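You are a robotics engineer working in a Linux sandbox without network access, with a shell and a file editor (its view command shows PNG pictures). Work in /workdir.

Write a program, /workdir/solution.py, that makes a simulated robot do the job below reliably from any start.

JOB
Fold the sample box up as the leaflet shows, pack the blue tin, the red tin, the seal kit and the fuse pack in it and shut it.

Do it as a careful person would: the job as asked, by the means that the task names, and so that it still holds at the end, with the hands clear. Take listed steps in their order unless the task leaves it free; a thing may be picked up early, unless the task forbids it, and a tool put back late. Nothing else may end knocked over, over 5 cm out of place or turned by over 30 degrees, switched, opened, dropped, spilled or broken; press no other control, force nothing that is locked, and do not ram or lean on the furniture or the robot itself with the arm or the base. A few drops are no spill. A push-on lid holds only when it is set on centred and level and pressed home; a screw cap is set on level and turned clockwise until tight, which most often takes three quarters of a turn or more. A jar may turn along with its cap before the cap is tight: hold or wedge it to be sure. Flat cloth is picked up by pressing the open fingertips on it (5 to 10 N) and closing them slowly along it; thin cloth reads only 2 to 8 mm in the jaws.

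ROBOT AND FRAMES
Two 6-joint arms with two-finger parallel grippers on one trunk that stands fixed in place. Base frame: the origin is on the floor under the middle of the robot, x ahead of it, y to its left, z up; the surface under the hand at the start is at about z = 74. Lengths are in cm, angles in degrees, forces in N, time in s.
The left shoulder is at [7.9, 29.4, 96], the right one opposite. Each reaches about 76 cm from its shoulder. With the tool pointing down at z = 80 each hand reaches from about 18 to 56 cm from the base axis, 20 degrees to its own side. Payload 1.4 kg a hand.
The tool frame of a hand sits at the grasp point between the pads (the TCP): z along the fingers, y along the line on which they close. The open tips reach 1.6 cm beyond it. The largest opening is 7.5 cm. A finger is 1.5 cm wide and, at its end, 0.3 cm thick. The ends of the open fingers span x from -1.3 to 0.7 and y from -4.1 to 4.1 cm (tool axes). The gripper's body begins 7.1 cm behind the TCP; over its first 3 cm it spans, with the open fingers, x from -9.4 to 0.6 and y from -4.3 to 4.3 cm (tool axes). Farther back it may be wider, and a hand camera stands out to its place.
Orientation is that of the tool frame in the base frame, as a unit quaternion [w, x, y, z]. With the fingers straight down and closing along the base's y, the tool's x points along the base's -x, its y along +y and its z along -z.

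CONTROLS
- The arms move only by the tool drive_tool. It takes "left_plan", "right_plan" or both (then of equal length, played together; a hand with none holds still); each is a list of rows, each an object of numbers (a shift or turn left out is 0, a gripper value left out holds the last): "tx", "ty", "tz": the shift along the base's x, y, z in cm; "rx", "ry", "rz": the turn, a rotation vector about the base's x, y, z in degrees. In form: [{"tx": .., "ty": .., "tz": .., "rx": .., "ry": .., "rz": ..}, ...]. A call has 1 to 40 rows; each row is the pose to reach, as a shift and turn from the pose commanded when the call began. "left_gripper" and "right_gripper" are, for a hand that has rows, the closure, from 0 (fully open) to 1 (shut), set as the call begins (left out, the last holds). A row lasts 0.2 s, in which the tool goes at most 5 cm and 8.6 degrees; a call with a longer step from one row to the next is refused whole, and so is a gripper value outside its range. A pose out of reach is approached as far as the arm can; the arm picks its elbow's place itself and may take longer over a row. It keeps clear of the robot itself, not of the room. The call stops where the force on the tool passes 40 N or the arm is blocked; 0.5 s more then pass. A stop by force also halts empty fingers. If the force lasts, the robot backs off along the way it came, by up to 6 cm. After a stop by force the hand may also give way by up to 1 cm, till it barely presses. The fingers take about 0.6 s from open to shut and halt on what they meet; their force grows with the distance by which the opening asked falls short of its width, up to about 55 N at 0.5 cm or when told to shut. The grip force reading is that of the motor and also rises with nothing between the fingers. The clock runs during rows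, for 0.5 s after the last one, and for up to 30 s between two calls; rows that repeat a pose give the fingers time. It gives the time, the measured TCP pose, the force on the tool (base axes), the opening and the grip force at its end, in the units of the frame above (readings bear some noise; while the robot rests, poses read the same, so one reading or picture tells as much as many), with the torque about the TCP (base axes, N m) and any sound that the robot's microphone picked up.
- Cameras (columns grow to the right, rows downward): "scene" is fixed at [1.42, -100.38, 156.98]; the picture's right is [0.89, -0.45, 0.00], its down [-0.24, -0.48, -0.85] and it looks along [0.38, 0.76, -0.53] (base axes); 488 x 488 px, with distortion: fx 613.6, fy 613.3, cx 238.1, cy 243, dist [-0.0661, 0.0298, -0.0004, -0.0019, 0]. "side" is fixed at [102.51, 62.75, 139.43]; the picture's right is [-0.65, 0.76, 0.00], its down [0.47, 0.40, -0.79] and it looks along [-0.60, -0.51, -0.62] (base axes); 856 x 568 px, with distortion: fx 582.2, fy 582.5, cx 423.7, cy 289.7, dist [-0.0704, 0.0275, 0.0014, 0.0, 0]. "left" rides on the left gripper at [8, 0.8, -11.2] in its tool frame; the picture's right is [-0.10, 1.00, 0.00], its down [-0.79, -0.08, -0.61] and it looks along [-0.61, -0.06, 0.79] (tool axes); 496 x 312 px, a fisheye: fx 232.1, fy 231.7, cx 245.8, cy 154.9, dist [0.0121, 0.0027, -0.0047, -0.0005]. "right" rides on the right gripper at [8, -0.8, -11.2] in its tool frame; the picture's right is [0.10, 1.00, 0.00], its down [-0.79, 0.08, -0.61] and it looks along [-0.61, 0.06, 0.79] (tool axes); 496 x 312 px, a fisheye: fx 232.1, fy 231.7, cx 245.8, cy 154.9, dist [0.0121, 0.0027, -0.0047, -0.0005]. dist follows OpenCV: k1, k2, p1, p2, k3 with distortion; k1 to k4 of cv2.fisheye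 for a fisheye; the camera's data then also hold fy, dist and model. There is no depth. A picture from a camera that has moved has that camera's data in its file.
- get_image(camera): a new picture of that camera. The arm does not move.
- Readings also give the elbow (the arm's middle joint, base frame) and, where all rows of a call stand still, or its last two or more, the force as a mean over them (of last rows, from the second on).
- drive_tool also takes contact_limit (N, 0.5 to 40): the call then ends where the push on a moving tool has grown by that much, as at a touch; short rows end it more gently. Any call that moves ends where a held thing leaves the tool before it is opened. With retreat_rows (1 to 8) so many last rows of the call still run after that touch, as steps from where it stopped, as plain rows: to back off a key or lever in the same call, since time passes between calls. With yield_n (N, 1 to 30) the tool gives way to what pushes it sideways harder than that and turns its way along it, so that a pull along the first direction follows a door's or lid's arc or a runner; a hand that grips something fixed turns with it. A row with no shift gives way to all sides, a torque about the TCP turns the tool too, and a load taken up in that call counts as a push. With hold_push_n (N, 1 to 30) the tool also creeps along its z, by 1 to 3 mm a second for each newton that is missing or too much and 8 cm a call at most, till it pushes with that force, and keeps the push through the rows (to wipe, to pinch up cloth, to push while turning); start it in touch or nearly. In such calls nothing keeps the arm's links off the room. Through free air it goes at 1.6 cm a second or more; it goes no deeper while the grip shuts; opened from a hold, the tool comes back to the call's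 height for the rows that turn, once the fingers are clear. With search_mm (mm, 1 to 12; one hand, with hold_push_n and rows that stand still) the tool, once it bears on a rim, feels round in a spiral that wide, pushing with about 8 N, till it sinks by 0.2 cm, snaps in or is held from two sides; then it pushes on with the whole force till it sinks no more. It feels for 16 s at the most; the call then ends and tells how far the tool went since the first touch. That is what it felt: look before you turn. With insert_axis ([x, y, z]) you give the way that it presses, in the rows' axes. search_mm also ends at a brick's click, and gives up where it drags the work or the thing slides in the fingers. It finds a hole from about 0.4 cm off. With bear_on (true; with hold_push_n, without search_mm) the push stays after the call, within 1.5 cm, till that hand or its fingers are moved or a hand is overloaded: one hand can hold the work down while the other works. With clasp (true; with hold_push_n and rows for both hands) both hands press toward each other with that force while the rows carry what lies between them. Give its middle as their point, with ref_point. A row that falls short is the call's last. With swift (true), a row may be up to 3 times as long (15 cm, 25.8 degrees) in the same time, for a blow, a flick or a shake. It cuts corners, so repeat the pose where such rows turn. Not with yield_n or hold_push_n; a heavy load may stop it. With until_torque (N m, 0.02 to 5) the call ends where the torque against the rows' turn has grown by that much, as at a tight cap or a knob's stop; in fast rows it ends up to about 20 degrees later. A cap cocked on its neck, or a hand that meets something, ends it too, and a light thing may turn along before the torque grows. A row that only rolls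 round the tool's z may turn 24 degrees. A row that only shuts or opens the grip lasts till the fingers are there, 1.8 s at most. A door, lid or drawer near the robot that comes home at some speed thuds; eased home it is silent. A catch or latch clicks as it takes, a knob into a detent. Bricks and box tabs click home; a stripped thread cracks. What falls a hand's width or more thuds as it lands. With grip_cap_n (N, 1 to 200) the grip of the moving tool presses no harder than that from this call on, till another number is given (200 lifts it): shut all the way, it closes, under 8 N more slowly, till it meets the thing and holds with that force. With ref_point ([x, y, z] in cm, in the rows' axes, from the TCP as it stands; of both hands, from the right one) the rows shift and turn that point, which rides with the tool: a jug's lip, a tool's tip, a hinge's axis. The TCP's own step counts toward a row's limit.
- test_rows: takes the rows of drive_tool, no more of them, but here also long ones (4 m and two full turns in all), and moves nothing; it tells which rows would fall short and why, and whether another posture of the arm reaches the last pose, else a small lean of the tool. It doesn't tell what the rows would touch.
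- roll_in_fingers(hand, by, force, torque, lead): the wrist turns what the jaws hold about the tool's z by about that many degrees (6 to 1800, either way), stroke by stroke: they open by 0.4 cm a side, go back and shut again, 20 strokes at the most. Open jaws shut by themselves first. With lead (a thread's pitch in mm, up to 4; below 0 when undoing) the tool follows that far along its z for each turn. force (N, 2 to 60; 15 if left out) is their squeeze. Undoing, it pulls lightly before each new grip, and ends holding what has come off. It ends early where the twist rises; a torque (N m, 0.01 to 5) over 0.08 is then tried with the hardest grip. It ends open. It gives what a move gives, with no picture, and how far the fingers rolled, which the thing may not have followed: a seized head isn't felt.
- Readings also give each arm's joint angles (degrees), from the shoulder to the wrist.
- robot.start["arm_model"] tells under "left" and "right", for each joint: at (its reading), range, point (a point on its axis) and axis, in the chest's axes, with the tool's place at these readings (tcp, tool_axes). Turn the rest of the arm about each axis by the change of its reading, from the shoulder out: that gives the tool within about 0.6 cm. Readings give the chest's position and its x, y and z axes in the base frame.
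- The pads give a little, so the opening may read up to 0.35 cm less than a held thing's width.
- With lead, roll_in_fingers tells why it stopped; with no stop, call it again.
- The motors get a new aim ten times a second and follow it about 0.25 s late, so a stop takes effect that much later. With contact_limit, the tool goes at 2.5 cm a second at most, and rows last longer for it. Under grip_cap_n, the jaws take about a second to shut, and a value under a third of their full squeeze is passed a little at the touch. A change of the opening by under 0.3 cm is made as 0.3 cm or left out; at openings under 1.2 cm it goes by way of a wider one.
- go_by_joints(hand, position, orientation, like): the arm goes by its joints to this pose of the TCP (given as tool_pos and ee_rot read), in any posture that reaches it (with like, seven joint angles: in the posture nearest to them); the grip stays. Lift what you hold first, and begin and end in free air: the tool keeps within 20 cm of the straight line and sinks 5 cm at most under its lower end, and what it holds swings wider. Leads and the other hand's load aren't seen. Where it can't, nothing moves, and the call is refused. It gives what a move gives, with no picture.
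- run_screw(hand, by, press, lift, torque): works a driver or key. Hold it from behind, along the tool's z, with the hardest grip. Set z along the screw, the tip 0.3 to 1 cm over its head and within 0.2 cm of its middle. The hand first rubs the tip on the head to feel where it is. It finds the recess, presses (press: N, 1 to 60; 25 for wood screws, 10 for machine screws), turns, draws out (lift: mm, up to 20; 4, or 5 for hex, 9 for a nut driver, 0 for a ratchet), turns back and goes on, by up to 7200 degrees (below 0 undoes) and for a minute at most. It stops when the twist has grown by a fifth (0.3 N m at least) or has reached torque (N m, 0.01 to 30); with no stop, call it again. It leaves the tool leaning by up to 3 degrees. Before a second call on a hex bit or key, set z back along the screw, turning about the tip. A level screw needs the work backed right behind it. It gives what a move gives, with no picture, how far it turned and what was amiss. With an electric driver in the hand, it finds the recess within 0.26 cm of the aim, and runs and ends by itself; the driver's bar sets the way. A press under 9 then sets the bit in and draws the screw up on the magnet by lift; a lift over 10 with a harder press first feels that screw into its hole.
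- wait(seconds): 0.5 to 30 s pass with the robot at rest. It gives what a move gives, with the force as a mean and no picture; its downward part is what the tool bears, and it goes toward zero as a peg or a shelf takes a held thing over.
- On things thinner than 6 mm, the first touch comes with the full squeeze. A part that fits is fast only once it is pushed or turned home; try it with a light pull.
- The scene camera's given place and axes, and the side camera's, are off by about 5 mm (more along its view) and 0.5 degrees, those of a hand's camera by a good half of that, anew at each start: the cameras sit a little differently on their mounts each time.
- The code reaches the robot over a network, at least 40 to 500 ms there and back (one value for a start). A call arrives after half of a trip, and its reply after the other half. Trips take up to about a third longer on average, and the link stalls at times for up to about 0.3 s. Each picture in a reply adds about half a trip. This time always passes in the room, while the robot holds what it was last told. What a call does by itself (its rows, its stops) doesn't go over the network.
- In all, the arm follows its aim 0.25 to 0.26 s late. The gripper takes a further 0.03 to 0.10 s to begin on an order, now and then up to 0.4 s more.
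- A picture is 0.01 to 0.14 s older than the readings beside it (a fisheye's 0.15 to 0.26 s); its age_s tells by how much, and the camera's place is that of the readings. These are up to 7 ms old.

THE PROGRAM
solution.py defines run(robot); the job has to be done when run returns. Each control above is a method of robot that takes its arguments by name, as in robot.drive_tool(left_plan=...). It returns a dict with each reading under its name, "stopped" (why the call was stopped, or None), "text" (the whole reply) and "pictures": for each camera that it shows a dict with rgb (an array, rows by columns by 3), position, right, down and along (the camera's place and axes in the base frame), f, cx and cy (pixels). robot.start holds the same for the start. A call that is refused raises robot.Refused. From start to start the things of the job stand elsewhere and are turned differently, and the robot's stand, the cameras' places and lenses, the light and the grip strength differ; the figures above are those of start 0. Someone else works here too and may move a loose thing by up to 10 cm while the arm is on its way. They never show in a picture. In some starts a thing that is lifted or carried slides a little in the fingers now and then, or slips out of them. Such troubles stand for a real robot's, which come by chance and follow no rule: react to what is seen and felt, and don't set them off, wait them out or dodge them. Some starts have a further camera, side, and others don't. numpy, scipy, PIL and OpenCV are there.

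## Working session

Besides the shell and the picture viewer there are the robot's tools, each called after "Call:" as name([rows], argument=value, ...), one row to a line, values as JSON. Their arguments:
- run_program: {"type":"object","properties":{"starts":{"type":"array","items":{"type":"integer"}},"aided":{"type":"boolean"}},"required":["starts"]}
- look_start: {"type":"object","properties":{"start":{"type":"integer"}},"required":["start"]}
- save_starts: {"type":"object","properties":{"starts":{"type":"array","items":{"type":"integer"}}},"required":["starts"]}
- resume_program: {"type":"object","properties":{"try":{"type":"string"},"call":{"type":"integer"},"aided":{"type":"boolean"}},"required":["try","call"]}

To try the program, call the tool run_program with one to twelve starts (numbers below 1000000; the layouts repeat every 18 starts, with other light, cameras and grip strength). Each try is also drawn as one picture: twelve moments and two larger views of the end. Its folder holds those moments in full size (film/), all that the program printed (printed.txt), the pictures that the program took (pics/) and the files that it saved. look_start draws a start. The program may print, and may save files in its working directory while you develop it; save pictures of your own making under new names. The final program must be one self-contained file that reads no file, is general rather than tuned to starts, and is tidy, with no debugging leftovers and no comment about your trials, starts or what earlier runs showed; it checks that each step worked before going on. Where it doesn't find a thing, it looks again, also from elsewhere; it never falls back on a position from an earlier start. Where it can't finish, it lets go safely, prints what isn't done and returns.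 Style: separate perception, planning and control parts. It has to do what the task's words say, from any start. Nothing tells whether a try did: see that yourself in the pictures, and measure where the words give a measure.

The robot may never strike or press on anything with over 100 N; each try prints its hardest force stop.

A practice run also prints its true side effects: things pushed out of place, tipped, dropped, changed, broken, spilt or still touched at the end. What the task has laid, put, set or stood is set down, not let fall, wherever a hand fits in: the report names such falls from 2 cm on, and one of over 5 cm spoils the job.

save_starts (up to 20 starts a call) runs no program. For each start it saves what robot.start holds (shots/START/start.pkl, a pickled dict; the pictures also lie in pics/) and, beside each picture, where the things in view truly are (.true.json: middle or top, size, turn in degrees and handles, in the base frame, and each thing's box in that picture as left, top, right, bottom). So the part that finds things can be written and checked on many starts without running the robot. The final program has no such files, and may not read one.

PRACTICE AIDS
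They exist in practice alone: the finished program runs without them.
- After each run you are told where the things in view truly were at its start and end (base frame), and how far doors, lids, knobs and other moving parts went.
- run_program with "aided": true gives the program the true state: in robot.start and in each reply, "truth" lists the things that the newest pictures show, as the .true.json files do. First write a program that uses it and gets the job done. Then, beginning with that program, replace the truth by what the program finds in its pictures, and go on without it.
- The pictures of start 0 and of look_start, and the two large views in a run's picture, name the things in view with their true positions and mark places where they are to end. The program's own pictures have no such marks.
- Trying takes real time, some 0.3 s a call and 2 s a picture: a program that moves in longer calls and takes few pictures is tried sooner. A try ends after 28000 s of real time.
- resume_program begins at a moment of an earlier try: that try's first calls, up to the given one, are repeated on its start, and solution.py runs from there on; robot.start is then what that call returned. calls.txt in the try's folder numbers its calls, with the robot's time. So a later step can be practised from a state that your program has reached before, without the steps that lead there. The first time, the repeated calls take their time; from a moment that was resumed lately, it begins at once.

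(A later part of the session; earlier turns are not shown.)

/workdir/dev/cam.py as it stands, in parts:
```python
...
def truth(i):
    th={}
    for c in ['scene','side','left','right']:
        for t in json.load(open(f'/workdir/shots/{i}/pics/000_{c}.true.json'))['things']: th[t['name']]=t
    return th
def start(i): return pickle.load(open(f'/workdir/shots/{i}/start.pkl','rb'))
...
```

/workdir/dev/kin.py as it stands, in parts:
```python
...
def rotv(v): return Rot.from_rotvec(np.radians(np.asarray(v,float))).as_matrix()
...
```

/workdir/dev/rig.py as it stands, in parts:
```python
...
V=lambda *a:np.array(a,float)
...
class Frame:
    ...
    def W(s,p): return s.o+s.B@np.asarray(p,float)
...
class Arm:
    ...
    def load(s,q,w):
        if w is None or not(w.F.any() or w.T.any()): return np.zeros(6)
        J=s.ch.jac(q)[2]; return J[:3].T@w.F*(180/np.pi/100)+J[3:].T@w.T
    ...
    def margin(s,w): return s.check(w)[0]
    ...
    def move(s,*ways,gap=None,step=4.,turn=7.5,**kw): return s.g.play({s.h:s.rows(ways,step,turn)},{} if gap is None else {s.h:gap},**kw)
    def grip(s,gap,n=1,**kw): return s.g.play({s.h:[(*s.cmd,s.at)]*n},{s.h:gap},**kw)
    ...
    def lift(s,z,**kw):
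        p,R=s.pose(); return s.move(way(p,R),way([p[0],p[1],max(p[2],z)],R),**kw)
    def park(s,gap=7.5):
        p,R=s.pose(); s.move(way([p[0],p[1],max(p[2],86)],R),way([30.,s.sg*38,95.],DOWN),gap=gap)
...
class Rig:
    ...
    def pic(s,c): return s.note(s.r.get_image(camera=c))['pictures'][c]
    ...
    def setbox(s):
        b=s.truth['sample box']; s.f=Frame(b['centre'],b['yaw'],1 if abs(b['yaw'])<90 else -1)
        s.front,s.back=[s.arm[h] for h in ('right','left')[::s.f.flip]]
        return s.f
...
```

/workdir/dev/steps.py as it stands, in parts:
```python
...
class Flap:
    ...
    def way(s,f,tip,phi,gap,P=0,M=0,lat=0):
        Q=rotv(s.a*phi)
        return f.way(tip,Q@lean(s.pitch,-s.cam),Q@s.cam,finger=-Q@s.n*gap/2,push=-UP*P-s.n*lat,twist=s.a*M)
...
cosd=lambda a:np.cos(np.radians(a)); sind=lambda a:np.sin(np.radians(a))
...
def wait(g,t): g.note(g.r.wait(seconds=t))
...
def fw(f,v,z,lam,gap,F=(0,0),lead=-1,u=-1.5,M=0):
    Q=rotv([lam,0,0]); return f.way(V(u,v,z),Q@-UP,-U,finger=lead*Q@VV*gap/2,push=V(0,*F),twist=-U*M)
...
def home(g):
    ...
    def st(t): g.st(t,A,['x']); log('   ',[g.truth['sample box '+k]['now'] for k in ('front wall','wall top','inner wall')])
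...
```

```bash
cd /workdir; cat dev/steps.py; cat dev/s.sh dev/l.sh dev/v.py; cat solution.py
```

```text
from rig import *
U=V(1,0,0); VV=V(0,1,0)
def lean(deg,toward): return -UP*np.cos(np.radians(deg))+unit(toward)*np.sin(np.radians(deg))
def crease_moment(th,length): return .0006*length*(8+.38*th if th>13 else th)
class Flap:
    def __init__(s,c,n,L,length,cam,pitch,P=24):
        s.c=V(*c,.3); s.n=np.asarray(n,float); s.L=L; s.length=length; s.a=np.cross(s.n,UP); s.cam=np.asarray(cam,float); s.pitch=pitch; s.P=P; s.r=2.5; s.lat=4
        s.seat=s.c-s.n*1.7; s.gap=min(7.5,L+2.6)
    def way(s,f,tip,phi,gap,P=0,M=0,lat=0):
        Q=rotv(s.a*phi)
        return f.way(tip,Q@lean(s.pitch,-s.cam),Q@s.cam,finger=-Q@s.n*gap/2,push=-UP*P-s.n*lat,twist=s.a*M)
    def rad(s,th,r): return s.c-UP*.15+r*(s.n*np.cos(np.radians(th))+UP*np.sin(np.radians(th)))
    def hover(s,f,h): return s.way(f,s.seat+UP*h,-2,s.gap)
    def press(s,f): return s.way(f,s.seat,-2,s.gap,s.P,-.2,s.lat)
    def rock(s,f,phi,gap): return s.way(f,s.seat,phi,gap,s.P,min(.2,phi*.015),s.lat)
    def bend(s,f,th,load=1): return s.way(f,s.rad(th,s.r),th-90,0,7*load,crease_moment(th,s.length)*load)
    def keys(s,f): return [s.hover(f,6),s.press(f),s.rock(f,28,5),s.bend(f,142),s.bend(f,80,0)]
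def rate(A,ways):
    c=np.array([A.check(w) for w in ways]); return c[:,1].max()+3*max(0,7-c[:,0].min())

def easy(A,w):
    q,qc,short=A.joints(w); (p,R),(p0,R0)=A.ch.fk(qc),A.ch.fk(q)
    return A.margin(w)>2 and np.linalg.norm(p-p0)<12.7 and np.linalg.norm(rvec(R@R0.T))<22.5
cosd=lambda a:np.cos(np.radians(a)); sind=lambda a:np.sin(np.radians(a))
def bite(g,A,fl,th,only,cap=12,first=False,most=34,peak=0,deep=2.6,dwell=5):
    f=g.setbox(); reach=fl.L*max(0,cosd(th)); d=min(deep,6.65-reach); fl.seat=fl.c-fl.n*d; fl.gap=min(7.5,reach+d+.9)
    phi=next((p for p in range(24 if th<8 else most,14,-2) if easy(A,fl.rock(f,p,6)) and easy(A,fl.rock(f,p,3))),16)
    if first: A.move(fl.hover(f,8),gap=fl.gap)
    A.move(fl.hover(f,1.2),gap=fl.gap)
    A.move(fl.hover(f,0),fl.press(f),step=1.5)
    if th<45: A.grip(reach+d-2,grip_cap_n=cap); g.st('squeeze',A,only)
    g0=A.gap; A.move(*[fl.rock(f,p,g0-.02*p) for p in np.linspace(0,phi,5)[1:]],gap=g0-1.6,step=4,turn=8.4,grip_cap_n=cap); g.st(f'rock {phi} d {d:.1f}',A,only)
    if peak and th>18:
        goal=(d*sind(peak)+.3)/sind(peak-phi)
        for _ in range(6):
            g0=A.gap; g1=max(goal,g0-1.3)
            if g0<goal+.3: break
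            A.move(fl.rock(f,phi,g1),fl.rock(f,phi,g1),gap=g1-.1,step=.5,grip_cap_n=cap+2); g.st(f'to {g1:.1f}',A,only)
            if g0-A.gap<.25: break
    if dwell: [g.note(g.r.wait(seconds=min(30,dwell-t))) for t in range(0,dwell,30)]
    A.move(fl.way(f,fl.seat,10,fl.gap,3),gap=fl.gap); g.st('open',A,only)
def prise(g,A,fl,name,want=31):
    only=[name]
    for k in range(6):
        th=g.angles().get(name,0)
        if th>=want: break
        bite(g,A,fl,th,only,first=k==0)
    pinch(g,A,fl,g.angles().get(name,0),only)
def pinch(g,A,fl,th,only):
    f=g.setbox(); at=fl.rad(th,fl.L-2.5)
    pose=lambda phi,h=0:fl.way(f,at+rotv(fl.a*phi)@(fl.n*.9+UP*h),phi,0)
    phi=next((p for p in (-15,-10,-5) if min(A.margin(pose(p)),A.margin(pose(p,3)))>3),0)
    A.move(pose(phi,3),pose(phi),gap=5.5,step=2); g.st('seat',A,only)
    A.grip(0,grip_cap_n=60); g.st(f'pinch {phi}',A,only)
    l=g.setbox().local(A.tip())-fl.c; fl.r=np.hypot(l@fl.n,l[2]+.15); fl.c=fl.c+fl.a*(l@fl.a)
def brake(g,A,fl,only,top=142):
    f=g.setbox()
    A.move(fl.bend(f,120),fl.bend(f,top),step=1.5,turn=4); g.st(top,A,only)
    A.move(fl.bend(f,110,.5),fl.bend(f,88,0),step=1.5); g.st('back',A,only)
def slide(g,A,fl,xy,yaw):
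    f=g.setbox(); w=A.at; to=Frame(xy,yaw if f.flip>0 else 180+yaw,f.flip); Q=to.B@f.B.T
    w=fl.bend(f,95,0).shifted(UP*.3); A.move(w,way(to.o+Q@(w.p-f.o),Q@w.R),step=1.5,turn=3); g.st('slid',A)
def release(g,A,z=84):
    A.grip(2.5); A.lift(z); g.st('free',A)
def side1(g):
    A=g.front; fl=Flap((-9.65,-5),-U,4.93,17.6,-VV,15,26); only=['side']
    prise(g,A,fl,'-side'); slide(g,A,fl,(37.5,-7),-8); brake(g,A,fl,only); slide(g,A,fl,(34,-9),-3); release(g,A)
def side2(g):
    A=g.front; fl=Flap((9.65,-6),U,4.93,17.6,-VV,5,24); fl.lat=1; only=['side']
    prise(g,A,fl,'+side'); brake(g,A,fl,only); slide(g,A,fl,(37,-3),0); release(g,A)
def hold(g,H,at,toward,P=15,pitch=33):
    f=g.setbox(); w=lambda z,P:f.way(V(*at,z),lean(pitch,toward),-toward,push=-UP*P)
    H.move(w(9,0),gap=0,grip_cap_n=15); H.move(w(1.2,0),w(.3,P),step=2); g.st('hold',H,['x'])
def ear(g,A,s,e,top=163):
    f=g.setbox(); name='+-'[s<0]+'fb'[e>0]+'ear'; only=[name,name[0]+'side']; n=U*s; out=VV*e; hinge=n*9.65+out*8.82
    def w(a,h=0,M=0,off=0):
        a=np.radians(a); along=out*np.cos(a)-n*np.sin(a)
        return f.way(hinge+along*(5.2 if s>0 else 3.7)+n*off+UP*(2.9+h),-UP,along*s,twist=np.cross(out,-n)*M)
    a0=next(a for a in (0,8,16,24,32) if A.margin(w(a))>3)
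    A.move(w(a0,5,off=.3),gap=5); A.move(w(a0,off=.3),step=2); A.move(w(a0,off=.15),w(a0),w(a0),w(a0),gap=0,grip_cap_n=30); g.st(f'pinch {a0}',A,only)
    A.move(*[w(a,M=.08) for a in (45,75,105,135,top,top)]); g.st(top,A,only)
    A.move(w(125),w(88)); A.grip(2.5); A.move(w(88,5)); g.st('rest',A,only)
def ears(g):
    for A,H,e in ((g.front,g.back,-1),(g.back,g.front,1)):
        hold(g,H,(0,-16.5*e),VV*e,pitch=25)
        for s in (1,-1): ear(g,A,s,e)
        A.lift(88); g.pic('side'); H.lift(86)

def fprise(g):
    A=g.front; fl=Flap((-2.6,-14.4),-VV,5.15,19,-U,9,24); only=['front','top','inner','fear']
    for k in range(7):
        a=g.angles(); th=a.get('wall top',0)+a.get('inner',0)
        if th>=86: break
        bite(g,A,fl,th,only,first=k==0,most=32,peak=172,deep=4.4)
    A.lift(84); fl=Flap((-2.6,-9.15),-VV,5.7,19,-U,9,24)
    for k in range(3):
        th=g.angles().get('front',0)
        if th>=12: break
        bite(g,A,fl,max(th,8),only,first=k==0,most=32)
    A.lift(86); g.pic('side')
def roll(g):
    A,H=g.front,g.back; hold(g,H,(0,4.5),-VV,P=20); f=g.setbox(); only=['front','top','inner','fear','side']
    def w(v,z,lam,gap,F=(0,0)):
        Q=rotv([lam,0,0]); return f.way(V(-1.5,v,z),Q@-UP,-U,finger=-Q@VV*gap/2,push=V(0,*F))
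    def arc(th,r=3.3):
        F=.7*crease_moment(th,19)/r*100; return w(-9.15-r*cosd(th)-.25*sind(th),.15+r*sind(th)-.25*cosd(th),45,7.4,(F*sind(th),F*cosd(th)*.5))
    A.move(w(-19,8,45,7.4),gap=7.4,grip_cap_n=30); A.move(w(-18,.3,45,7.4),w(-14,.2,45,7.4,(1,0)),step=2); g.st('push',A,only)
    A.move(w(-13,1.6,45,7.4,(2,1)),arc(45),step=1); g.st('lift',A,only)
    A.move(arc(60),arc(70),step=1); g.st('70',A,only)
    A.move(w(-10,3.4,45,7.4,(6,0))); g.st('up',A,only)
    for z,lam,gap,F in ((3.6,38,6,(5,0)),(3.6,30,4.8,(5,0)),(3.2,16,3.9,(3,-3)),(2,4,3.5,(3,-8)),(1.,0,3.5,(4,-10)),(.8,0,3.5,(4,-10))):
        A.move(w(-9.6,z,lam,gap,F),gap=gap,step=.6,turn=4); g.st(f'{lam} {gap}',A,only)
    for k in range(2):
        for cap in (20,60):
            A.move(w(-9.4,.8,0,1,(4,-20)),gap=0,step=.5,turn=3,grip_cap_n=cap); A.grip(0); g.st(f'shut {cap}',A,only)
        wait(g,6); g.st('dwell',A,only)
        A.move(w(-9.4,.8,0,1,(4,-28)),gap=0,grip_cap_n=22); A.grip(0,3); g.st('ease',A,only)
        A.grip(0,3,grip_cap_n=60); g.st('hard',A,only)
        if k==0: A.move(w(-9.6,2,0,2.5,(5,0)),gap=2.5); g.st('up',A,only)
    g.pic('side'); g.pic('scene')
def probe(g,A,w):
    p,R=A.cmd; p1,R1=A.ch.fk(A.joints(w)[1])
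    r=g.r.test_rows(**{A.h+'_plan':[dict(zip(('tx','ty','tz','rx','ry','rz'),map(float,np.r_[p1+UP*k-p,rvec(R1@R.T)]))) for k in (0,)]})
    return r['text']
def roll2(g):
    A,H=g.front,g.back; f=g.setbox(); only=['front','top','inner']
    def w(v,z,F): return f.way(V(-1.5,v,z),-UP,-U,push=V(0,*F))
    for cap in (30,22):
        A.move(w(-8.5,2.8,(4,9)),gap=1.8); g.st('up',A,only)
        A.move(w(-8.9,2.8,(4,0)),gap=0,grip_cap_n=60); A.grip(0,3); g.st('hard',A,only)
        A.move(w(-8.9,1.5,(4,-31)),gap=0,grip_cap_n=cap); g.st(cap,A,only); A.grip(0,8); g.st(cap,A,only)
    H.lift(90)
    for u in (-8,-5,5,8):
        for name,al,cam in (('vert+v',-UP,VV),('vert-u',-UP,-U),('l30',lean(30,-VV),VV),('l30-u',lean(30,-VV),-U),('l-18',lean(18,VV),VV),('out',lean(25,-U*np.sign(u)),VV)):
            x=f.way(V(u,-8.5,5.6),al,cam,push=-UP*32); t=probe(g,H,x)
            log(u,name,round(H.margin(x)),t[:130].replace('\n',' '))
def wait(g,t): g.note(g.r.wait(seconds=t))
def over(g):
    A=g.front
    for name,fl in (('+side',Flap((9.65,-5),U,4.93,17.6,-VV,5,24)),('-side',Flap((-9.65,-5),-U,4.93,17.6,-VV,15,24))):
        fl.lat=2
        for k in range(3):
            th=g.angles().get(name,0)
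            if th>=85: break
            bite(g,A,fl,th,['side'],first=k==0,most=32,peak=166,deep=5.2,cap=20)
        A.lift(84)
    g.pic('side')

def test(g):
    A=g.front; fl=Flap((9.65,-5),U,4.93,17.6,-VV,5,24); fl.lat=2
    for k,d in enumerate((90,0,0)):
        bite(g,A,fl,g.angles()['+side'],['side'],first=k==0,most=32,peak=150,deep=5.2,cap=20,dwell=d)
    A.lift(84)
def fw(f,v,z,lam,gap,F=(0,0),lead=-1,u=-1.5,M=0):
    Q=rotv([lam,0,0]); return f.way(V(u,v,z),Q@-UP,-U,finger=lead*Q@VV*gap/2,push=V(0,*F),twist=-U*M)
def fup(g):
    A,H=g.front,g.back; fl=Flap((-2.6,-14.4),-VV,5.15,19,-U,9,24); only=['front','top','inner','fear']
    for k in range(3):
        a=g.angles(); th=a.get('wall top',0)+a.get('inner',0)
        if th>=10: break
        bite(g,A,fl,0,only,first=k==0)
    A.lift(80); hold(g,H,(0,4.5),-VV,P=20); f=g.setbox()
    w=lambda v,z,F=(0,0):fw(f,v,z,45,7.4,F)
    def arc(th,r):
        F=.22/r*100; return w(-9.15-r*cosd(th)-.25*sind(th),.15+r*sind(th)-.25*cosd(th),(F*sind(th),F*cosd(th)*.5))
    A.move(w(-22,5),gap=7.4,grip_cap_n=30); A.move(w(-21,.2,(0,-2)),w(-18.3,.2,(1,-2)),step=1.5); g.st('push',A,only)
    A.move(arc(15,8.7),arc(30,8.3),step=1); g.st('lift',A,only)
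    A.move(arc(50,6.5),arc(70,4.6),arc(88,4.4),step=1.5); g.st('up',A,only); wait(g,5)
    A.move(arc(60,4.4),w(-17,3),w(-19,8)); g.st('rest',A,only)
def sweep(g):
    A=g.front; f=g.setbox(); only=['front','top','inner','fear','side']; r=2.2
    w=lambda v,z,lam,gap,F=(0,0):fw(f,v,z,lam,gap,F,1)
    A.move(w(-17,7,35,4.5),gap=4.5); A.move(w(-13,6,35,4.5),w(-10,7.1,25,4.5,(4,0)),step=1.5); g.st('up',A,only)
    for b in (0,25,50):
        F=10-b*-.03
        A.move(w(-9.15+r*sind(b)-.45*cosd(b),5.07+r*cosd(b)+.15*sind(b),25-b*.15,4.5,(F*cosd(b),-F*sind(b))),step=1); g.st(f'b {b}',A,only)
    for v,z,F in ((-8.1,5.9,(3,-12)),(-8.6,5.3,(1,-15)),(-8.8,5.2,(0,-19))):
        A.move(w(v,z,12,6,F),gap=6,step=1); g.st(f'z {z}',A,only)
    wait(g,6); A.move(w(-7,5.2,10,4.5,(3,-8)),gap=4.5,step=1); g.st('in',A,only)
    for v,z,lam,gap,F in ((-6.3,3.8,8,3.6,(0,-12)),(-6.3,2.4,0,3.3,(2,-12)),(-6.5,1.3,0,3,(3,-8))):
        A.move(w(v,z,lam,gap,F),gap=gap,step=.6,turn=4); g.st(f'{lam} {gap}',A,only)
    A.move(w(-8.4,1.3,0,1,(3,-8)),gap=0,step=.5,turn=3,grip_cap_n=30); A.grip(0); g.st('shut',A,only)
    A.grip(0,grip_cap_n=60); g.st('hard',A,only); log(g.last['text'][-200:])
    A.grip(3); g.st('open',A,only); A.lift(84); g.st('free',A,only)
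def home(g):
    A,H=g.front,g.back; f=g.setbox(); only=['front','top','inner']
    w=lambda z,F=(0,0),lam=0:fw(f,-8.85,z,lam,0,F)
    def st(t): g.st(t,A,['x']); log('   ',[g.truth['sample box '+k]['now'] for k in ('front wall','wall top','inner wall')])
    w1=lambda v,z,F=(0,0):fw(f,v,z,-3,3,F,1)
    A.move(w1(-7.4,7),gap=3); A.move(w1(-7.4,1.6),step=1.5)
    for F in (6,10,14,17): A.move(w1(-8.3,1.4,(-F,-.45*F)),step=.7); A.grip(3,3); st(F)
    A.move(w1(-7.6,1.6)); st('off')
    A.move(w(1.5),gap=1.6); A.move(w(1.5),gap=0,grip_cap_n=22); A.grip(0,6); st('cap')
    for P in (20,30): A.move(w(1.0,(0,-P)),step=.5); st(P)
    A.move(w(1.4,(0,-3))); A.move(w(1.4),gap=2); st('open'); A.lift(84); st('free')
cat > /workdir/solution.py <<F
import sys; sys.path.insert(0,'/workdir/dev')
from steps import *
def run(robot):
    stages(robot,[(f.__name__,f) for f in ($1,)],$2)
F
d=$(ls -dt /workdir/runs/* | head -1); echo $d; cat $d/log.txt | cut -c1-${1:-260}; ls $d/pics | grep png | grep -v ^000 | sed 's/.png//' | tr '\n' ' '
import cv2,numpy as np,sys,glob,os
sys.path.insert(0,'/workdir/dev')
from cam import *
d=max(glob.glob('/workdir/runs/*'),key=os.path.getmtime) if not sys.argv[1].startswith('runs') else sys.argv.pop(1)
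x,y,z,span=map(float,sys.argv[1:5]); names=sys.argv[5:] or [os.path.basename(p)[:-4] for p in sorted(glob.glob(d+'/pics/*.png')) if '000_' not in p][-6:]
S=420; r=[]
for n in names:
    c=loadpic(f'{d}/pics/{n}.png')
    if c['model']=='fisheye': im=cv2.resize(c['rgb'],(S,S*312//496),interpolation=cv2.INTER_AREA); im=np.vstack([im,np.zeros((S-im.shape[0],S,3),np.uint8)])
    else:
        P=np.array([x,y,z]); m=project(c,P); h=span/2*c['f']/np.linalg.norm(P-c['position'])
        im=cv2.warpAffine(c['rgb'],np.array([[2*h/S,0,m[0]-h],[0,2*h/S,m[1]-h]]),(S,S),flags=cv2.INTER_CUBIC|cv2.WARP_INVERSE_MAP)
    im=np.ascontiguousarray(im); cv2.putText(im,n,(4,14),0,.5,(255,60,60),1); r.append(im)
k=3 if len(r)>4 or len(r)==3 else min(2,len(r))
while len(r)%k: r.append(r[0]*0)
cv2.imwrite('/tmp/w/a.png',np.vstack([np.hstack(r[i:i+k]) for i in range(0,len(r),k)])[...,::-1])
import sys; sys.path.insert(0,'/workdir/dev')
from steps import *
def run(robot):
    stages(robot,[(f.__name__,f) for f in (home,)],('047_start6','sweep'))
```

```bash
cd /workdir; ls runs | tail -8; ls runs/052_start6 runs/052_start6/film runs/052_start6/pics; sh dev/l.sh 200; cat shots/6/pics/000_scene.true.json | head -c 5000
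```

```text
045_start6
046_start6
047_start6
048_start6
049_start6
050_start6
051_start6
052_start6
runs/052_start6:
calls.txt
film
film.png
home.pkl
joints.txt
log.txt
printed.txt
solution.py
sweep.pkl

runs/052_start6/film:
00_430s.png
01_430s.png
02_430s.png
03_455s.png
04_455s.png
05_455s.png
06_455s.png
07_455s.png
08_455s.png
09_463s.png
10_463s.png
11_463s.png
/workdir/runs/052_start6
== home
6 tip [ -1.62 -10.     1.59] err 0.2 1 F [-1. -8. -3.] gap 3.09 3 [35.8, -4.4, 74.1] -1.0  {}
    [89.8, 69.7, 108.4]
10 tip [-1.56 -9.94  1.56] err 0.2 1 F [  0. -10.  -5.] gap 3.11 4 [35.8, -4.5, 74.1] -1.0  {}
    [89.8, 69.7, 108.5]
14 tip [-1.43 -9.94  1.47] err 1.4 4 F [  0. -10.  -6.] gap 3.13 5 [35.8, -5.8, 74.1] -1.0  {}
    [89.8, 69.5, 109.1]
17 tip [-1.69 -9.83  0.94] err 3.9 9 F [ 0. -9. -4.] gap 3.13 4 [35.5, -8.4, 74.1] -1.0  {}
    [89.7, 76.3, 104.0]
off tip [-2.17 -7.83  1.2 ] err 2.8 6 F [5. 8. 1.] gap 3.09 2 [35.5, -8.4, 74.2] -1.0 1 {}
    [90.5, 76.8, 102.2]
cap tip [-2.12 -8.62  1.57] err 3.1 6 F [ 1.  8. -2.] gap 1.01 21 [35.5, -7.8, 74.3] -1.0 1 {}
    [90.5, 76.8, 103.5]
20 tip [-2.42 -8.75  1.26] err 3.3 7 F [ -1.   5. -23.] gap 1.05 24 [35.6, -7.8, 74.1] -1.0  {}
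    [90.5, 78.7, 101.7]
  TEXT 458.9 ['heard: click, click']
30 tip [-2.62 -8.85  1.21] err 3.4 7 F [  2.   8. -32.] gap 1.07 24 [35.6, -7.8, 74.1] -1.0  {}
    [90.5, 79.4, 101.0]
open tip [-2.12 -8.23  1.18] err 2.7 5 F [1. 6. 0.] gap 2.02 3 [35.6, -7.7, 74.2] -1.0  {}
    [90.5, 78.8, 100.2]
free tip [-2.2  -8.48  8.11] err 0.4 1 F [1. 1. 3.] gap 1.97 0 [35.6, -7.7, 74.1] -1.0  {}
    [89.5, 78.8, 100.2]
ckpt home 215 t 463.1
{"time_s": 0.0, "things": [{"name": "sample box", "centre": [39.1, -6.4, 74.1], "size": [19.3, 18.3, 0.3], "yaw": 10.0, "tilt": 0, "foot_top_z": [74.0, 74.3], "box": [175, 252, 251, 310]}, {"name": "blue tin", "centre": [49.8, -34.0, 74.9], "size": [5.5, 5.5, 1.8], "yaw": -15.0, "tilt": 0, "foot_top_z": [74.0, 75.8], "box": [83, 284, 106, 305]}, {"name": "sample box inside", "top": [39.0, -6.2, 74.3], "size": [16.6, 14.6], "yaw": 10.0}, {"name": "red tin", "centre": [41.3, -41.3, 74.9], "size": [5.5, 5.5, 1.8], "yaw": -170.0, "tilt": 0, "foot_top_z": [74.0, 75.8], "box": [68, 256, 91, 275]}, {"name": "seal kit", "centre": [56.4, 25.5, 74.9], "size": [7.0, 4.6, 1.8], "yaw": 14.0, "tilt": 0, "foot_top_z": [74.0, 75.8], "box": [325, 338, 353, 369]}, {"name": "fuse pack", "centre": [43.1, 35.6, 74.9], "size": [6.2, 4.0, 1.8], "yaw": 116.0, "tilt": 0, "foot_top_z": [74.0, 75.8], "box": [368, 303, 400, 325]}, {"name": "sample box inner wall", "centre": [41.9, -23.3, 74.1], "handles": [[42.2, -24.9, 74.1]], "moves": "turns", "axis": [-0.99, -0.17, 0.0], "pivot": [41.5, -21.0, 74.1], "now": 0.0, "shut_open": [90.0, 0.0], "box": [132, 252, 161, 308]}, {"name": "sample box back wall", "centre": [37.1, 5.1, 74.1], "moves": "turns", "axis": [0.99, 0.17, 0.0], "pivot": [37.5, 2.6, 74.1], "now": -0.0, "shut_open": [90.0, 0.0], "box": [251, 253, 272, 310]}, {"name":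 "sample box lid", "centre": [35.3, 16.0, 74.1], "moves": "turns", "axis": [0.99, 0.17, 0.0], "pivot": [36.7, 7.5, 74.1], "now": 0.0, "shut_open": [90.0, 0.0], "box": [270, 254, 344, 310]}, {"name": "sample box wall top", "centre": [41.4, -20.6, 74.1], "moves": "turns", "axis": [-0.99, -0.17, 0.0], "pivot": [41.4, -20.3, 74.1], "now": -0.0, "shut_open": [90.0, 0.0], "box": [152, 252, 163, 308]}, {"name": "sample box left lid wing", "centre": [24.3, 14.5, 74.1], "handles": [[22.7, 15.4, 74.1]], "moves": "turns", "axis": [-0.17, 0.99, 0.0], "pivot": [26.2, 14.5, 74.1], "now": 0.0, "shut_open": [90.0, 0.0], "box": [272, 244, 333, 255]}, {"name": "sample box front wall", "centre": [41.0, -17.9, 74.1], "moves": "turns", "axis": [-0.99, -0.17, 0.0], "pivot": [40.6, -15.4, 74.1], "now": -0.0, "shut_open": [90.0, 0.0], "box": [154, 252, 182, 309]}, {"name": "sample box left back ear", "centre": [25.2, 3.0, 74.1], "handles": [[25.8, 5.2, 74.1]], "moves": "turns", "axis": [0.99, 0.17, 0.0], "pivot": [25.6, 0.3, 74.1], "now": 0.0, "shut_open": [90.0, 0.0], "box": [250, 240, 271, 253]}, {"name": "sample box left front ear", "centre": [29.1, -20.0, 74.1], "handles": [[30.4, -22.1, 74.1]], "moves": "turns", "axis": [-0.99, -0.17, 0.0], "pivot": [28.5, -17.1, 74.1], "now": -0.0, "shut_open": [90.0, 0.0], "box": [160, 240, 184, 252]}, {"name": "sample box right lid wing", "centre": [46.2, 18.2, 74.1], "handles": [[47.4, 19.5, 74.1]], "moves": "turns", "axis": [0.17, -0.99, 0.0], "pivot": [44.4, 17.5, 74.1], "now": 0.0, "shut_open": [90.0, 0.0], "box": [275, 308, 341, 324]}, {"name": "sample box lid flap", "centre": [33.5, 26.5, 74.1], "handles": [[33.3, 27.8, 74.1]], "moves": "turns", "axis": [0.99, 0.17, 0.0], "pivot": [33.9, 24.5, 74.1], "now": 0.0, "shut_open": [90.0, 0.0], "box": [336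, 257, 360, 308]}]}ls: cannot access 'runs/052_start6/pics': No such file or directory
ls: cannot access '/workdir/runs/052_start6/pics': No such file or directory
```

View /workdir/start0/pics/000_side.png

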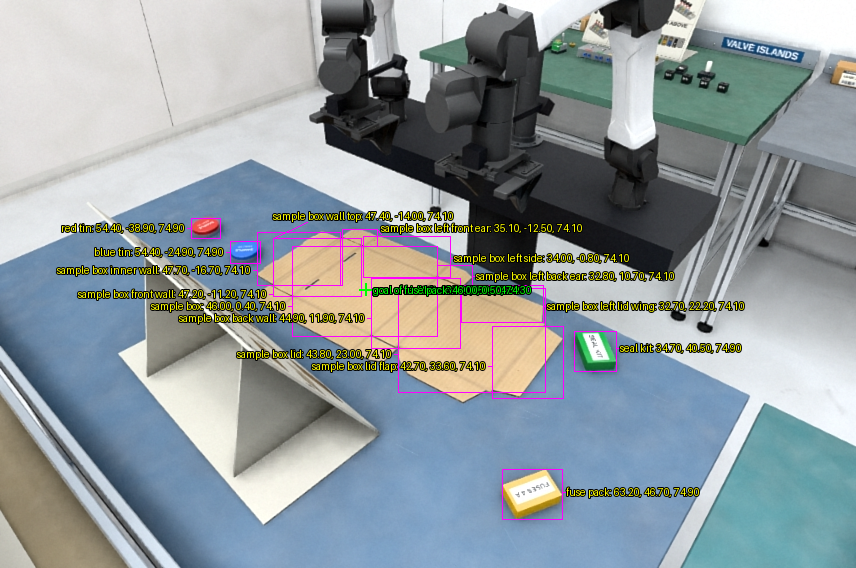

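View /workdir/runs/052_start6/film.png

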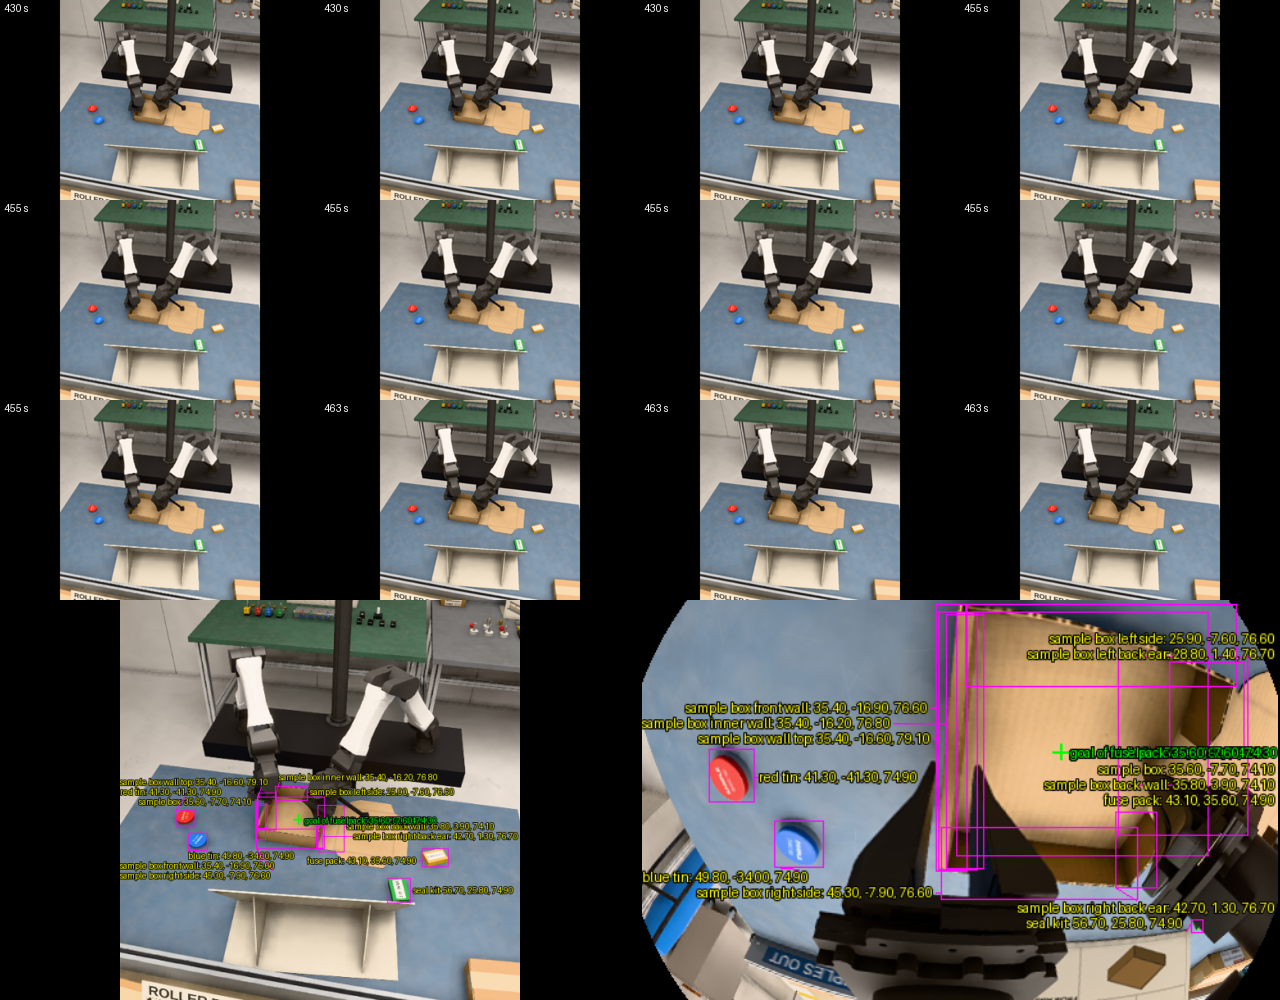

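```bash
cd /workdir; ls view pics /tmp/w | head -60; cat runs/052_start6/calls.txt | tail -30 | cut -c1-150
```

```text
/tmp/w:
a.png
a.py
joints.txt
log.txt

pics:

view:
a.png
avg.npy
b.png
f1.png
f20.png
186 411.2 s drive_tool
187 418.1 s wait
188 420.3 s drive_tool
189 422.2 s drive_tool
190 424.0 s drive_tool
191 425.3 s drive_tool
192 426.9 s drive_tool
193 428.2 s drive_tool
194 429.2 s drive_tool
195 430.4 s drive_tool
196 431.9 s drive_tool
197 432.9 s drive_tool
198 434.6 s drive_tool
199 436.9 s drive_tool
200 438.3 s drive_tool
201 440.0 s drive_tool
202 441.4 s drive_tool
203 443.1 s drive_tool
204 444.5 s drive_tool
205 446.1 s drive_tool
206 447.5 s drive_tool
207 449.3 s drive_tool
208 450.8 s drive_tool
209 452.5 s drive_tool
210 454.5 s drive_tool
211 457.2 s drive_tool
212 458.9 s drive_tool
213 460.1 s drive_tool
214 461.6 s drive_tool
215 463.1 s drive_tool
```

```bash
cd /workdir/dev; cat > /tmp/w/r1.py <<'E'
import sys; sys.path.insert(0,'/workdir/dev')
from steps import *
g=pickle.load(open('/workdir/runs/052_start6/home.pkl','rb')); g.last=start(6)
print({k[11:]:t['now'] for k,t in g.truth.items() if 'now' in t})
print(g.back.ch.lim, g.back.ch.len)
def lidf(L): return V(0,cosd(L),sind(L)),V(0,-sind(L),cosd(L))
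def wingway(f,s,L,w,sg=-1,h=0,cone=0):
    e,m=lidf(L); n=s*U*cosd(w)+m*sind(w)
    return f.way(V(s*9.2,9.15,.15)+e*(18.6+h)+n*2.5,-e*cosd(cone)-n*sind(cone),sg*n)
def flapway(f,L,w,cam):
    e,m=lidf(L); n=e*cosd(w)+m*sind(w)
    return f.way(V(0,9.15,.15)+e*22.2+n*1.5,-n,cam)
A=g.back
for xy,yaw in (((36,-4),0),((36,-4),20),((40,-8),0),((40,-8),20),((40,-8),-20),((42,0),20),((44,-10),35)):
    f=Frame(xy,yaw,1); print('--',xy,yaw)
    for s in (1,-1):
        for L in (52,70,90):
            for sg in (-1,1):
                print(s,L,sg,''.join('#' if A.margin(wingway(f,s,L,w,sg))>3 else '.' for w in range(-20,171,10)),end='   ')
            print()
    for L in (10,30,52,90):
        print('flap',L,[''.join('#' if A.margin(flapway(f,L,w,c))>3 else '.' for w in range(0,171,10)) for c in (-U,U)])
E
cd /tmp/w; python3 r1.py
```

```text
{'inner wall': 100.2, 'back wall': 0.0, 'lid': 0.0, 'wall top': 78.8, 'left lid wing': 0.1, 'front wall': 89.5, 'left back ear': 84.8, 'left front ear': 89.6, 'right lid wing': 0.7, 'lid flap': 0.0, 'right front ear': 89.6, 'left side': 88.8, 'right side': 88.8, 'right back ear': 83.4}
[[-148.  173.]
 [ -88.  118.]
 [   2.  175.]
 [ -88.   88.]
 [   2.  178.]
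 [-118.  118.]] [26.4  25.23  7.4 ]
-- (36, -4) 0
1 52 -1 ###############.....   1 52 1 .........###########   
1 70 -1 #################...   1 70 1 ..........##########   
1 90 -1 ................##..   1 90 1 ....................   
-1 52 -1 ........############   -1 52 1 ...###########......   
-1 70 -1 ......##############   -1 70 1 ###########.........   
-1 90 -1 ...#################   -1 90 1 #########...........   
flap 10 ['.##############...', '...............#..']
flap 30 ['###########.......', '..................']
flap 52 ['######............', '..................']
flap 90 ['..................', '..................']
-- (36, -4) 20
1 52 -1 ##################..   1 52 1 ...........#########   
1 70 -1 ###################.   1 70 1 .............#######   
1 90 -1 #.............######   1 90 1 #.............######   
-1 52 -1 ....................   -1 52 1 ....................   
-1 70 -1 ..........##########   -1 70 1 ##..................   
-1 90 -1 ####################   -1 90 1 #######............#   
flap 10 ['........######....', '.............##...']
flap 30 ['.....######.......', '..........#.......']
flap 52 ['######............', '..................']
flap 90 ['..................', '#.................']
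-- (40, -8) 0
1 52 -1 ################....   1 52 1 ..........##########   
1 70 -1 ............#####...   1 70 1 ...........#########   
1 90 -1 ....................   1 90 1 ....................   
-1 52 -1 ......##############   -1 52 1 #############.......   
-1 70 -1 ....################   -1 70 1 ###########.........   
-1 90 -1 ...###########...###   -1 90 1 #########...........   
flap 10 ['.#############....', '#.................']
flap 30 ['##########........', '..................']
flap 52 ['#####.............', '..................']
flap 90 ['..................', '..................']
-- (40, -8) 20
1 52 -1 ###################.   1 52 1 ............########   
1 70 -1 ###################.   1 70 1 #............#######   
1 90 -1 ...................#   1 90 1 ....................   
-1 52 -1 ............###.....   -1 52 1 ...#................   
-1 70 -1 ......##############   -1 70 1 #######.............   
-1 90 -1 .########........###   -1 90 1 #######............#   
flap 10 ['...##########.....', '............##....']
flap 30 ['##########........', '.........#........']
flap 52 ['######............', '..................']
flap 90 ['..................', '..................']
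-- (40, -8) -20
1 52 -1 ....................   1 52 1 ....................   
1 70 -1 ....................   1 70 1 ....................   
1 90 -1 ....................   1 90 1 ....................   
-1 52 -1 ..........##########   -1 52 1 ################....   
-1 70 -1 ........############   -1 70 1 ##############......   
-1 90 -1 ......#########.....   -1 90 1 ############........   
flap 10 ['......########....', '..................']
flap 30 ['.......##.........', '..................']
flap 52 ['..................', '..................']
flap 90 ['..................', '..................']
-- (42, 0) 20
1 52 -1 #################...   1 52 1 ..........##########   
1 70 -1 ##################..   1 70 1 ............########   
1 90 -1 ................###.   1 90 1 #............###....   
-1 52 -1 ........############   -1 52 1 ...########.........   
-1 70 -1 ......##############   -1 70 1 #########...........   
-1 90 -1 .###################   -1 90 1 ########............   
flap 10 ['##############....', '..............#...']
flap 30 ['###########.......', '..................']
flap 52 ['######............', '..................']
flap 90 ['..................', '..................']
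-- (44, -10) 35
1 52 -1 ####################   1 52 1 ##............######   
1 70 -1 ####################   1 70 1 ###............#####   
1 90 -1 ....................   1 90 1 ....................   
-1 52 -1 ...........#........   -1 52 1 ....................   
-1 70 -1 ......##############   -1 70 1 #####.............##   
-1 90 -1 ##..................   -1 90 1 ...##.............##   
flap 10 ['.......######.....', '..........###.....']
flap 30 ['....#####.........', '.......##.........']
flap 52 ['#####.............', '######............']
flap 90 ['..................', '..................']
```

```bash
cd /workdir/dev; cat > lid.py <<'E'
from steps import *
def lidf(L): return V(0,cosd(L),sind(L)),V(0,-sind(L),cosd(L))
BACK=V(0,9.15,.15)
def take(g):
    A=g.front; f=g.setbox(); w=lambda z:fw(f,-8.85,z,0,0)
    A.move(w(7),gap=3); A.move(w(2),step=2); A.grip(0,3,grip_cap_n=50); g.st('take',A,['x'])
def carry(g,xy,yaw):
    A=g.front; f=g.setbox(); to=Frame(xy,yaw,f.flip); w=fw(f,-8.85,2.2,0,0); A.move(w,fw(to,-8.85,2.2,0,0),step=1.5,turn=3); g.st('carried',A,['x'])
def tipped(f,w,deg):
    c=f.W(V(0,-9.3,0)); Q=f.B@rotv([deg,0,0])@f.B.T
    return way(c+Q@(w.p-c),Q@w.R)
def raise_lid(g):
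    A,H=g.back,g.front; only=['back','lid','flap','wing','front']
    A.lift(86); A.park(); take(g); carry(g,(39,-9),0); f=g.setbox(); base=fw(f,-8.85,2,0,0)
    H.move(tipped(f,base,14),turn=3); g.st('tilt',H,only); g.pic('side'); log(g.truth['sample box lid flap'])
    def w(v,z,F=(0,0)):
        Q=rotv([-45,0,0]); return f.way(V(0,v,z),Q@-UP,-U,finger=Q@VV*3.7,push=V(0,*F))
    arc=lambda L,r:w(9.15+r*cosd(L),.15+r*sind(L),(-sind(L),cosd(L)))
    A.move(w(41,8),gap=7.4); A.move(w(38,2),w(33,3),step=2); g.st('under',A,only); g.pic('side')
    H.move(fw(f,-8.85,2,0,0,(0,-12)),turn=3); g.st('down',A,only)
    for L,r in ((25,24),(45,23.5),(70,23),(88,23)): A.move(arc(L,r),step=2); g.st(L,A,only)
    wait(g,4); g.pic('side'); A.move(arc(60,23),arc(40,24),arc(40,31),step=3); g.st('rest',A,only); g.pic('side')
E
sed -i 's/from steps import/from lid import/' s.sh; sh s.sh raise_lid "('052_start6','home')"; cat ../solution.py
```

```text
import sys; sys.path.insert(0,'/workdir/dev')
from lid import *
def run(robot):
    stages(robot,[(f.__name__,f) for f in (raise_lid,)],('052_start6','home'))
```

Call:
resume_program(try="052_start6", call=215, aided=true)

```text
start 6: the program ran to its end; ended at 501 s after 20 calls; force stops 0; side effects: sample box front is still touched; sample box inner is still touched; picture: runs/053_start6/film.png
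truly, at the start (base frame, cm): sample box middle [39.1, -6.4, 74.1], turned 10.0 degrees; blue tin middle [49.8, -34.0, 74.9], turned -15.0 degrees; sample box inside top [39.0, -6.2, 74.3], turned 10.0 degrees; red tin middle [41.3, -41.3, 74.9], turned -170.0 degrees; seal kit middle [56.4, 25.5, 74.9], turned 14.0 degrees; fuse pack middle [43.1, 35.6, 74.9], turned 116.0 degrees; sample box inner wall middle [41.9, -23.3, 74.1], turned to 0.0 degrees (shut 90.0, open 0.0); sample box back wall middle [37.1, 5.1, 74.1], turned to -0.0 degrees (shut 90.0, open 0.0); sample box lid middle [35.3, 16.0, 74.1], turned to 0.0 degrees (shut 90.0, open 0.0); sample box wall top middle [41.4, -20.6, 74.1], turned to -0.0 degrees (shut 90.0, open 0.0); sample box left lid wing middle [24.3, 14.5, 74.1], turned to 0.0 degrees (shut 90.0, open 0.0); sample box front wall middle [41.0, -17.9, 74.1], turned to -0.0 degrees (shut 90.0, open 0.0); sample box left back ear middle [25.2, 3.0, 74.1], turned to 0.0 degrees (shut 90.0, open 0.0); sample box left front ear middle [29.1, -20.0, 74.1], turned to -0.0 degrees (shut 90.0, open 0.0); sample box right lid wing middle [46.2, 18.2, 74.1], turned to 0.0 degrees (shut 90.0, open 0.0); sample box lid flap middle [33.5, 26.5, 74.1], turned to 0.0 degrees (shut 90.0, open 0.0)
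truly, at the end (base frame, cm): sample box middle [39.0, -8.9, 74.2], turned -1.0 degrees; blue tin middle [49.8, -34.0, 74.9], turned -15.0 degrees; sample box inside top [39.0, -8.7, 74.3], turned -1.0 degrees; red tin middle [41.3, -41.3, 74.9], turned -170.0 degrees; seal kit middle [56.7, 25.8, 74.9], turned 15.0 degrees; fuse pack middle [43.1, 35.6, 74.9], turned 116.0 degrees; sample box inner wall middle [38.9, -17.4, 76.8], turned to 101.5 degrees (shut 90.0, open 0.0); sample box front wall middle [38.9, -18.1, 76.6], turned to 89.6 degrees (shut 90.0, open 0.0); sample box wall top middle [38.9, -17.7, 79.1], turned to 79.0 degrees (shut 90.0, open 0.0); sample box left front ear middle [32.1, -17.7, 76.7], turned to 89.6 degrees (shut 90.0, open 0.0); sample box right front ear middle [45.7, -17.8, 76.7], turned to 89.6 degrees (shut 90.0, open 0.0); sample box lid flap middle [39.4, 21.0, 86.7], turned to 1.4 degrees (shut 90.0, open 0.0); sample box left side middle [29.3, -8.8, 76.7], turned to 88.8 degrees (shut 90.0, open 0.0); sample box right side middle [48.7, -9.0, 76.7], turned to 88.8 degrees (shut 90.0, open 0.0); sample box left back ear middle [32.2, 0.2, 76.7], turned to 85.5 degrees (shut 90.0, open 0.0); sample box right back ear middle [46.1, 0.1, 76.7], turned to 84.0 degrees (shut 90.0, open 0.0)
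truly, parts that move: sample box inner wall turns from 90 (shut) to 0 (open) degrees: 0 at the start, 0 to 109.1 on the way, 101.5 at the end; sample box back wall turns from 90 (shut) to 0 (open) degrees: -0 at the start, -2.1 to 1.1 on the way, -2.1 at the end; sample box lid turns from 90 (shut) to 0 (open) degrees: 0 at the start, -1.6 to 14.5 on the way, 10.4 at the end; sample box wall top turns from 90 (shut) to 0 (open) degrees: -0 at the start, -0 to 79.4 on the way, 79 at the end; sample box left lid wing turns from 90 (shut) to 0 (open) degrees: 0 at the start, 0 to 0 on the way, 0 at the end; sample box front wall turns from 90 (shut) to 0 (open) degrees: -0 at the start, -0 to 90.5 on the way, 89.6 at the end; sample box left back ear turns from 90 (shut) to 0 (open) degrees: 0 at the start, 0 to 85.5 on the way, 85.5 at the end; sample box left front ear turns from 90 (shut) to 0 (open) degrees: -0 at the start, -0 to 90.8 on the way, 89.6 at the end
ckpt raise_lid 235
```

```bash
cd /workdir; sh dev/l.sh 330; python3 dev/v.py 39 5 82 60
```

```text
/workdir/runs/053_start6
== raise_lid
take tip [-1.46 -8.98  2.13] err 0.2 0 F [0. 1. 0.] gap 0.86 48 [35.6, -7.5, 74.2] -1.0  {}
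carried tip [-1.57 -9.1   2.25] err 0.2 0 F [ 6.  1. -1.] gap 0.86 48 [38.9, -8.8, 74.3] 0.0  {}
tilt tip [-1.49 -9.38  2.07] err 0.3 2 F [ 2. -1. -2.] gap 0.86 49 [38.9, -9.1, 76.1] 0.0 12 {back: -2, front: 90}
{'name': 'sample box lid flap', 'centre': [37.3, 29.9, 74.2], 'handles': [[37.3, 31.2, 74.2]], 'moves': 'turns', 'axis': [1.0, -0.03, 0.0], 'pivot': [37.2, 27.9, 74.1], 'now': 0.0, 'shut_open': [90.0, 0.0]}
under tip [-0.68 31.01  5.42] err 0.4 1 F [ 1. -2. -1.] gap 7.50 0 [39.0, -9.1, 76.1] -1.0 12 {front: 90, lid: -2, +wing: 1}
down tip [-0.71 30.8   5.43] err 0.4 1 F [-1. -0. -0.] gap 7.50 0 [39.0, -8.9, 74.2] -1.0 1 {front: 90, lid: 5, +wing: 1}
25 tip [-0.69 28.63 12.58] err 0.4 1 F [-3. -1.  2.] gap 7.50 0 [39.0, -8.9, 74.4] -1.0 1 {front: 90, lid: 12, flap: 2, +wing: 1}
45 tip [-0.46 23.49 19.09] err 0.4 0 F [ 0. -1.  3.] gap 7.50 0 [39.0, -8.9, 74.4] -1.0 1 {front: 90, lid: 14, flap: 2, +wing: 1}
70 tip [-0.38 14.67 24.32] err 0.2 0 F [-5. -1. -1.] gap 7.50 0 [39.0, -8.9, 74.4] -1.0 1 {front: 90, lid: 13, flap: 2, +wing: 1}
88 tip [-0.33  7.63 25.84] err 0.2 1 F [ 5. -3.  2.] gap 7.50 0 [39.0, -8.9, 74.3] -1.0 1 {front: 90, lid: 12, flap: 2, +wing: 1}
rest tip [-0.76 30.18 23.02] err 0.4 1 F [9. 4. 4.] gap 7.50 0 [39.0, -8.9, 74.2] -1.0  {front: 90, flap: 1}
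ckpt raise_lid 235 t 500.8
273_side 277_side 284_side 286_side 
```

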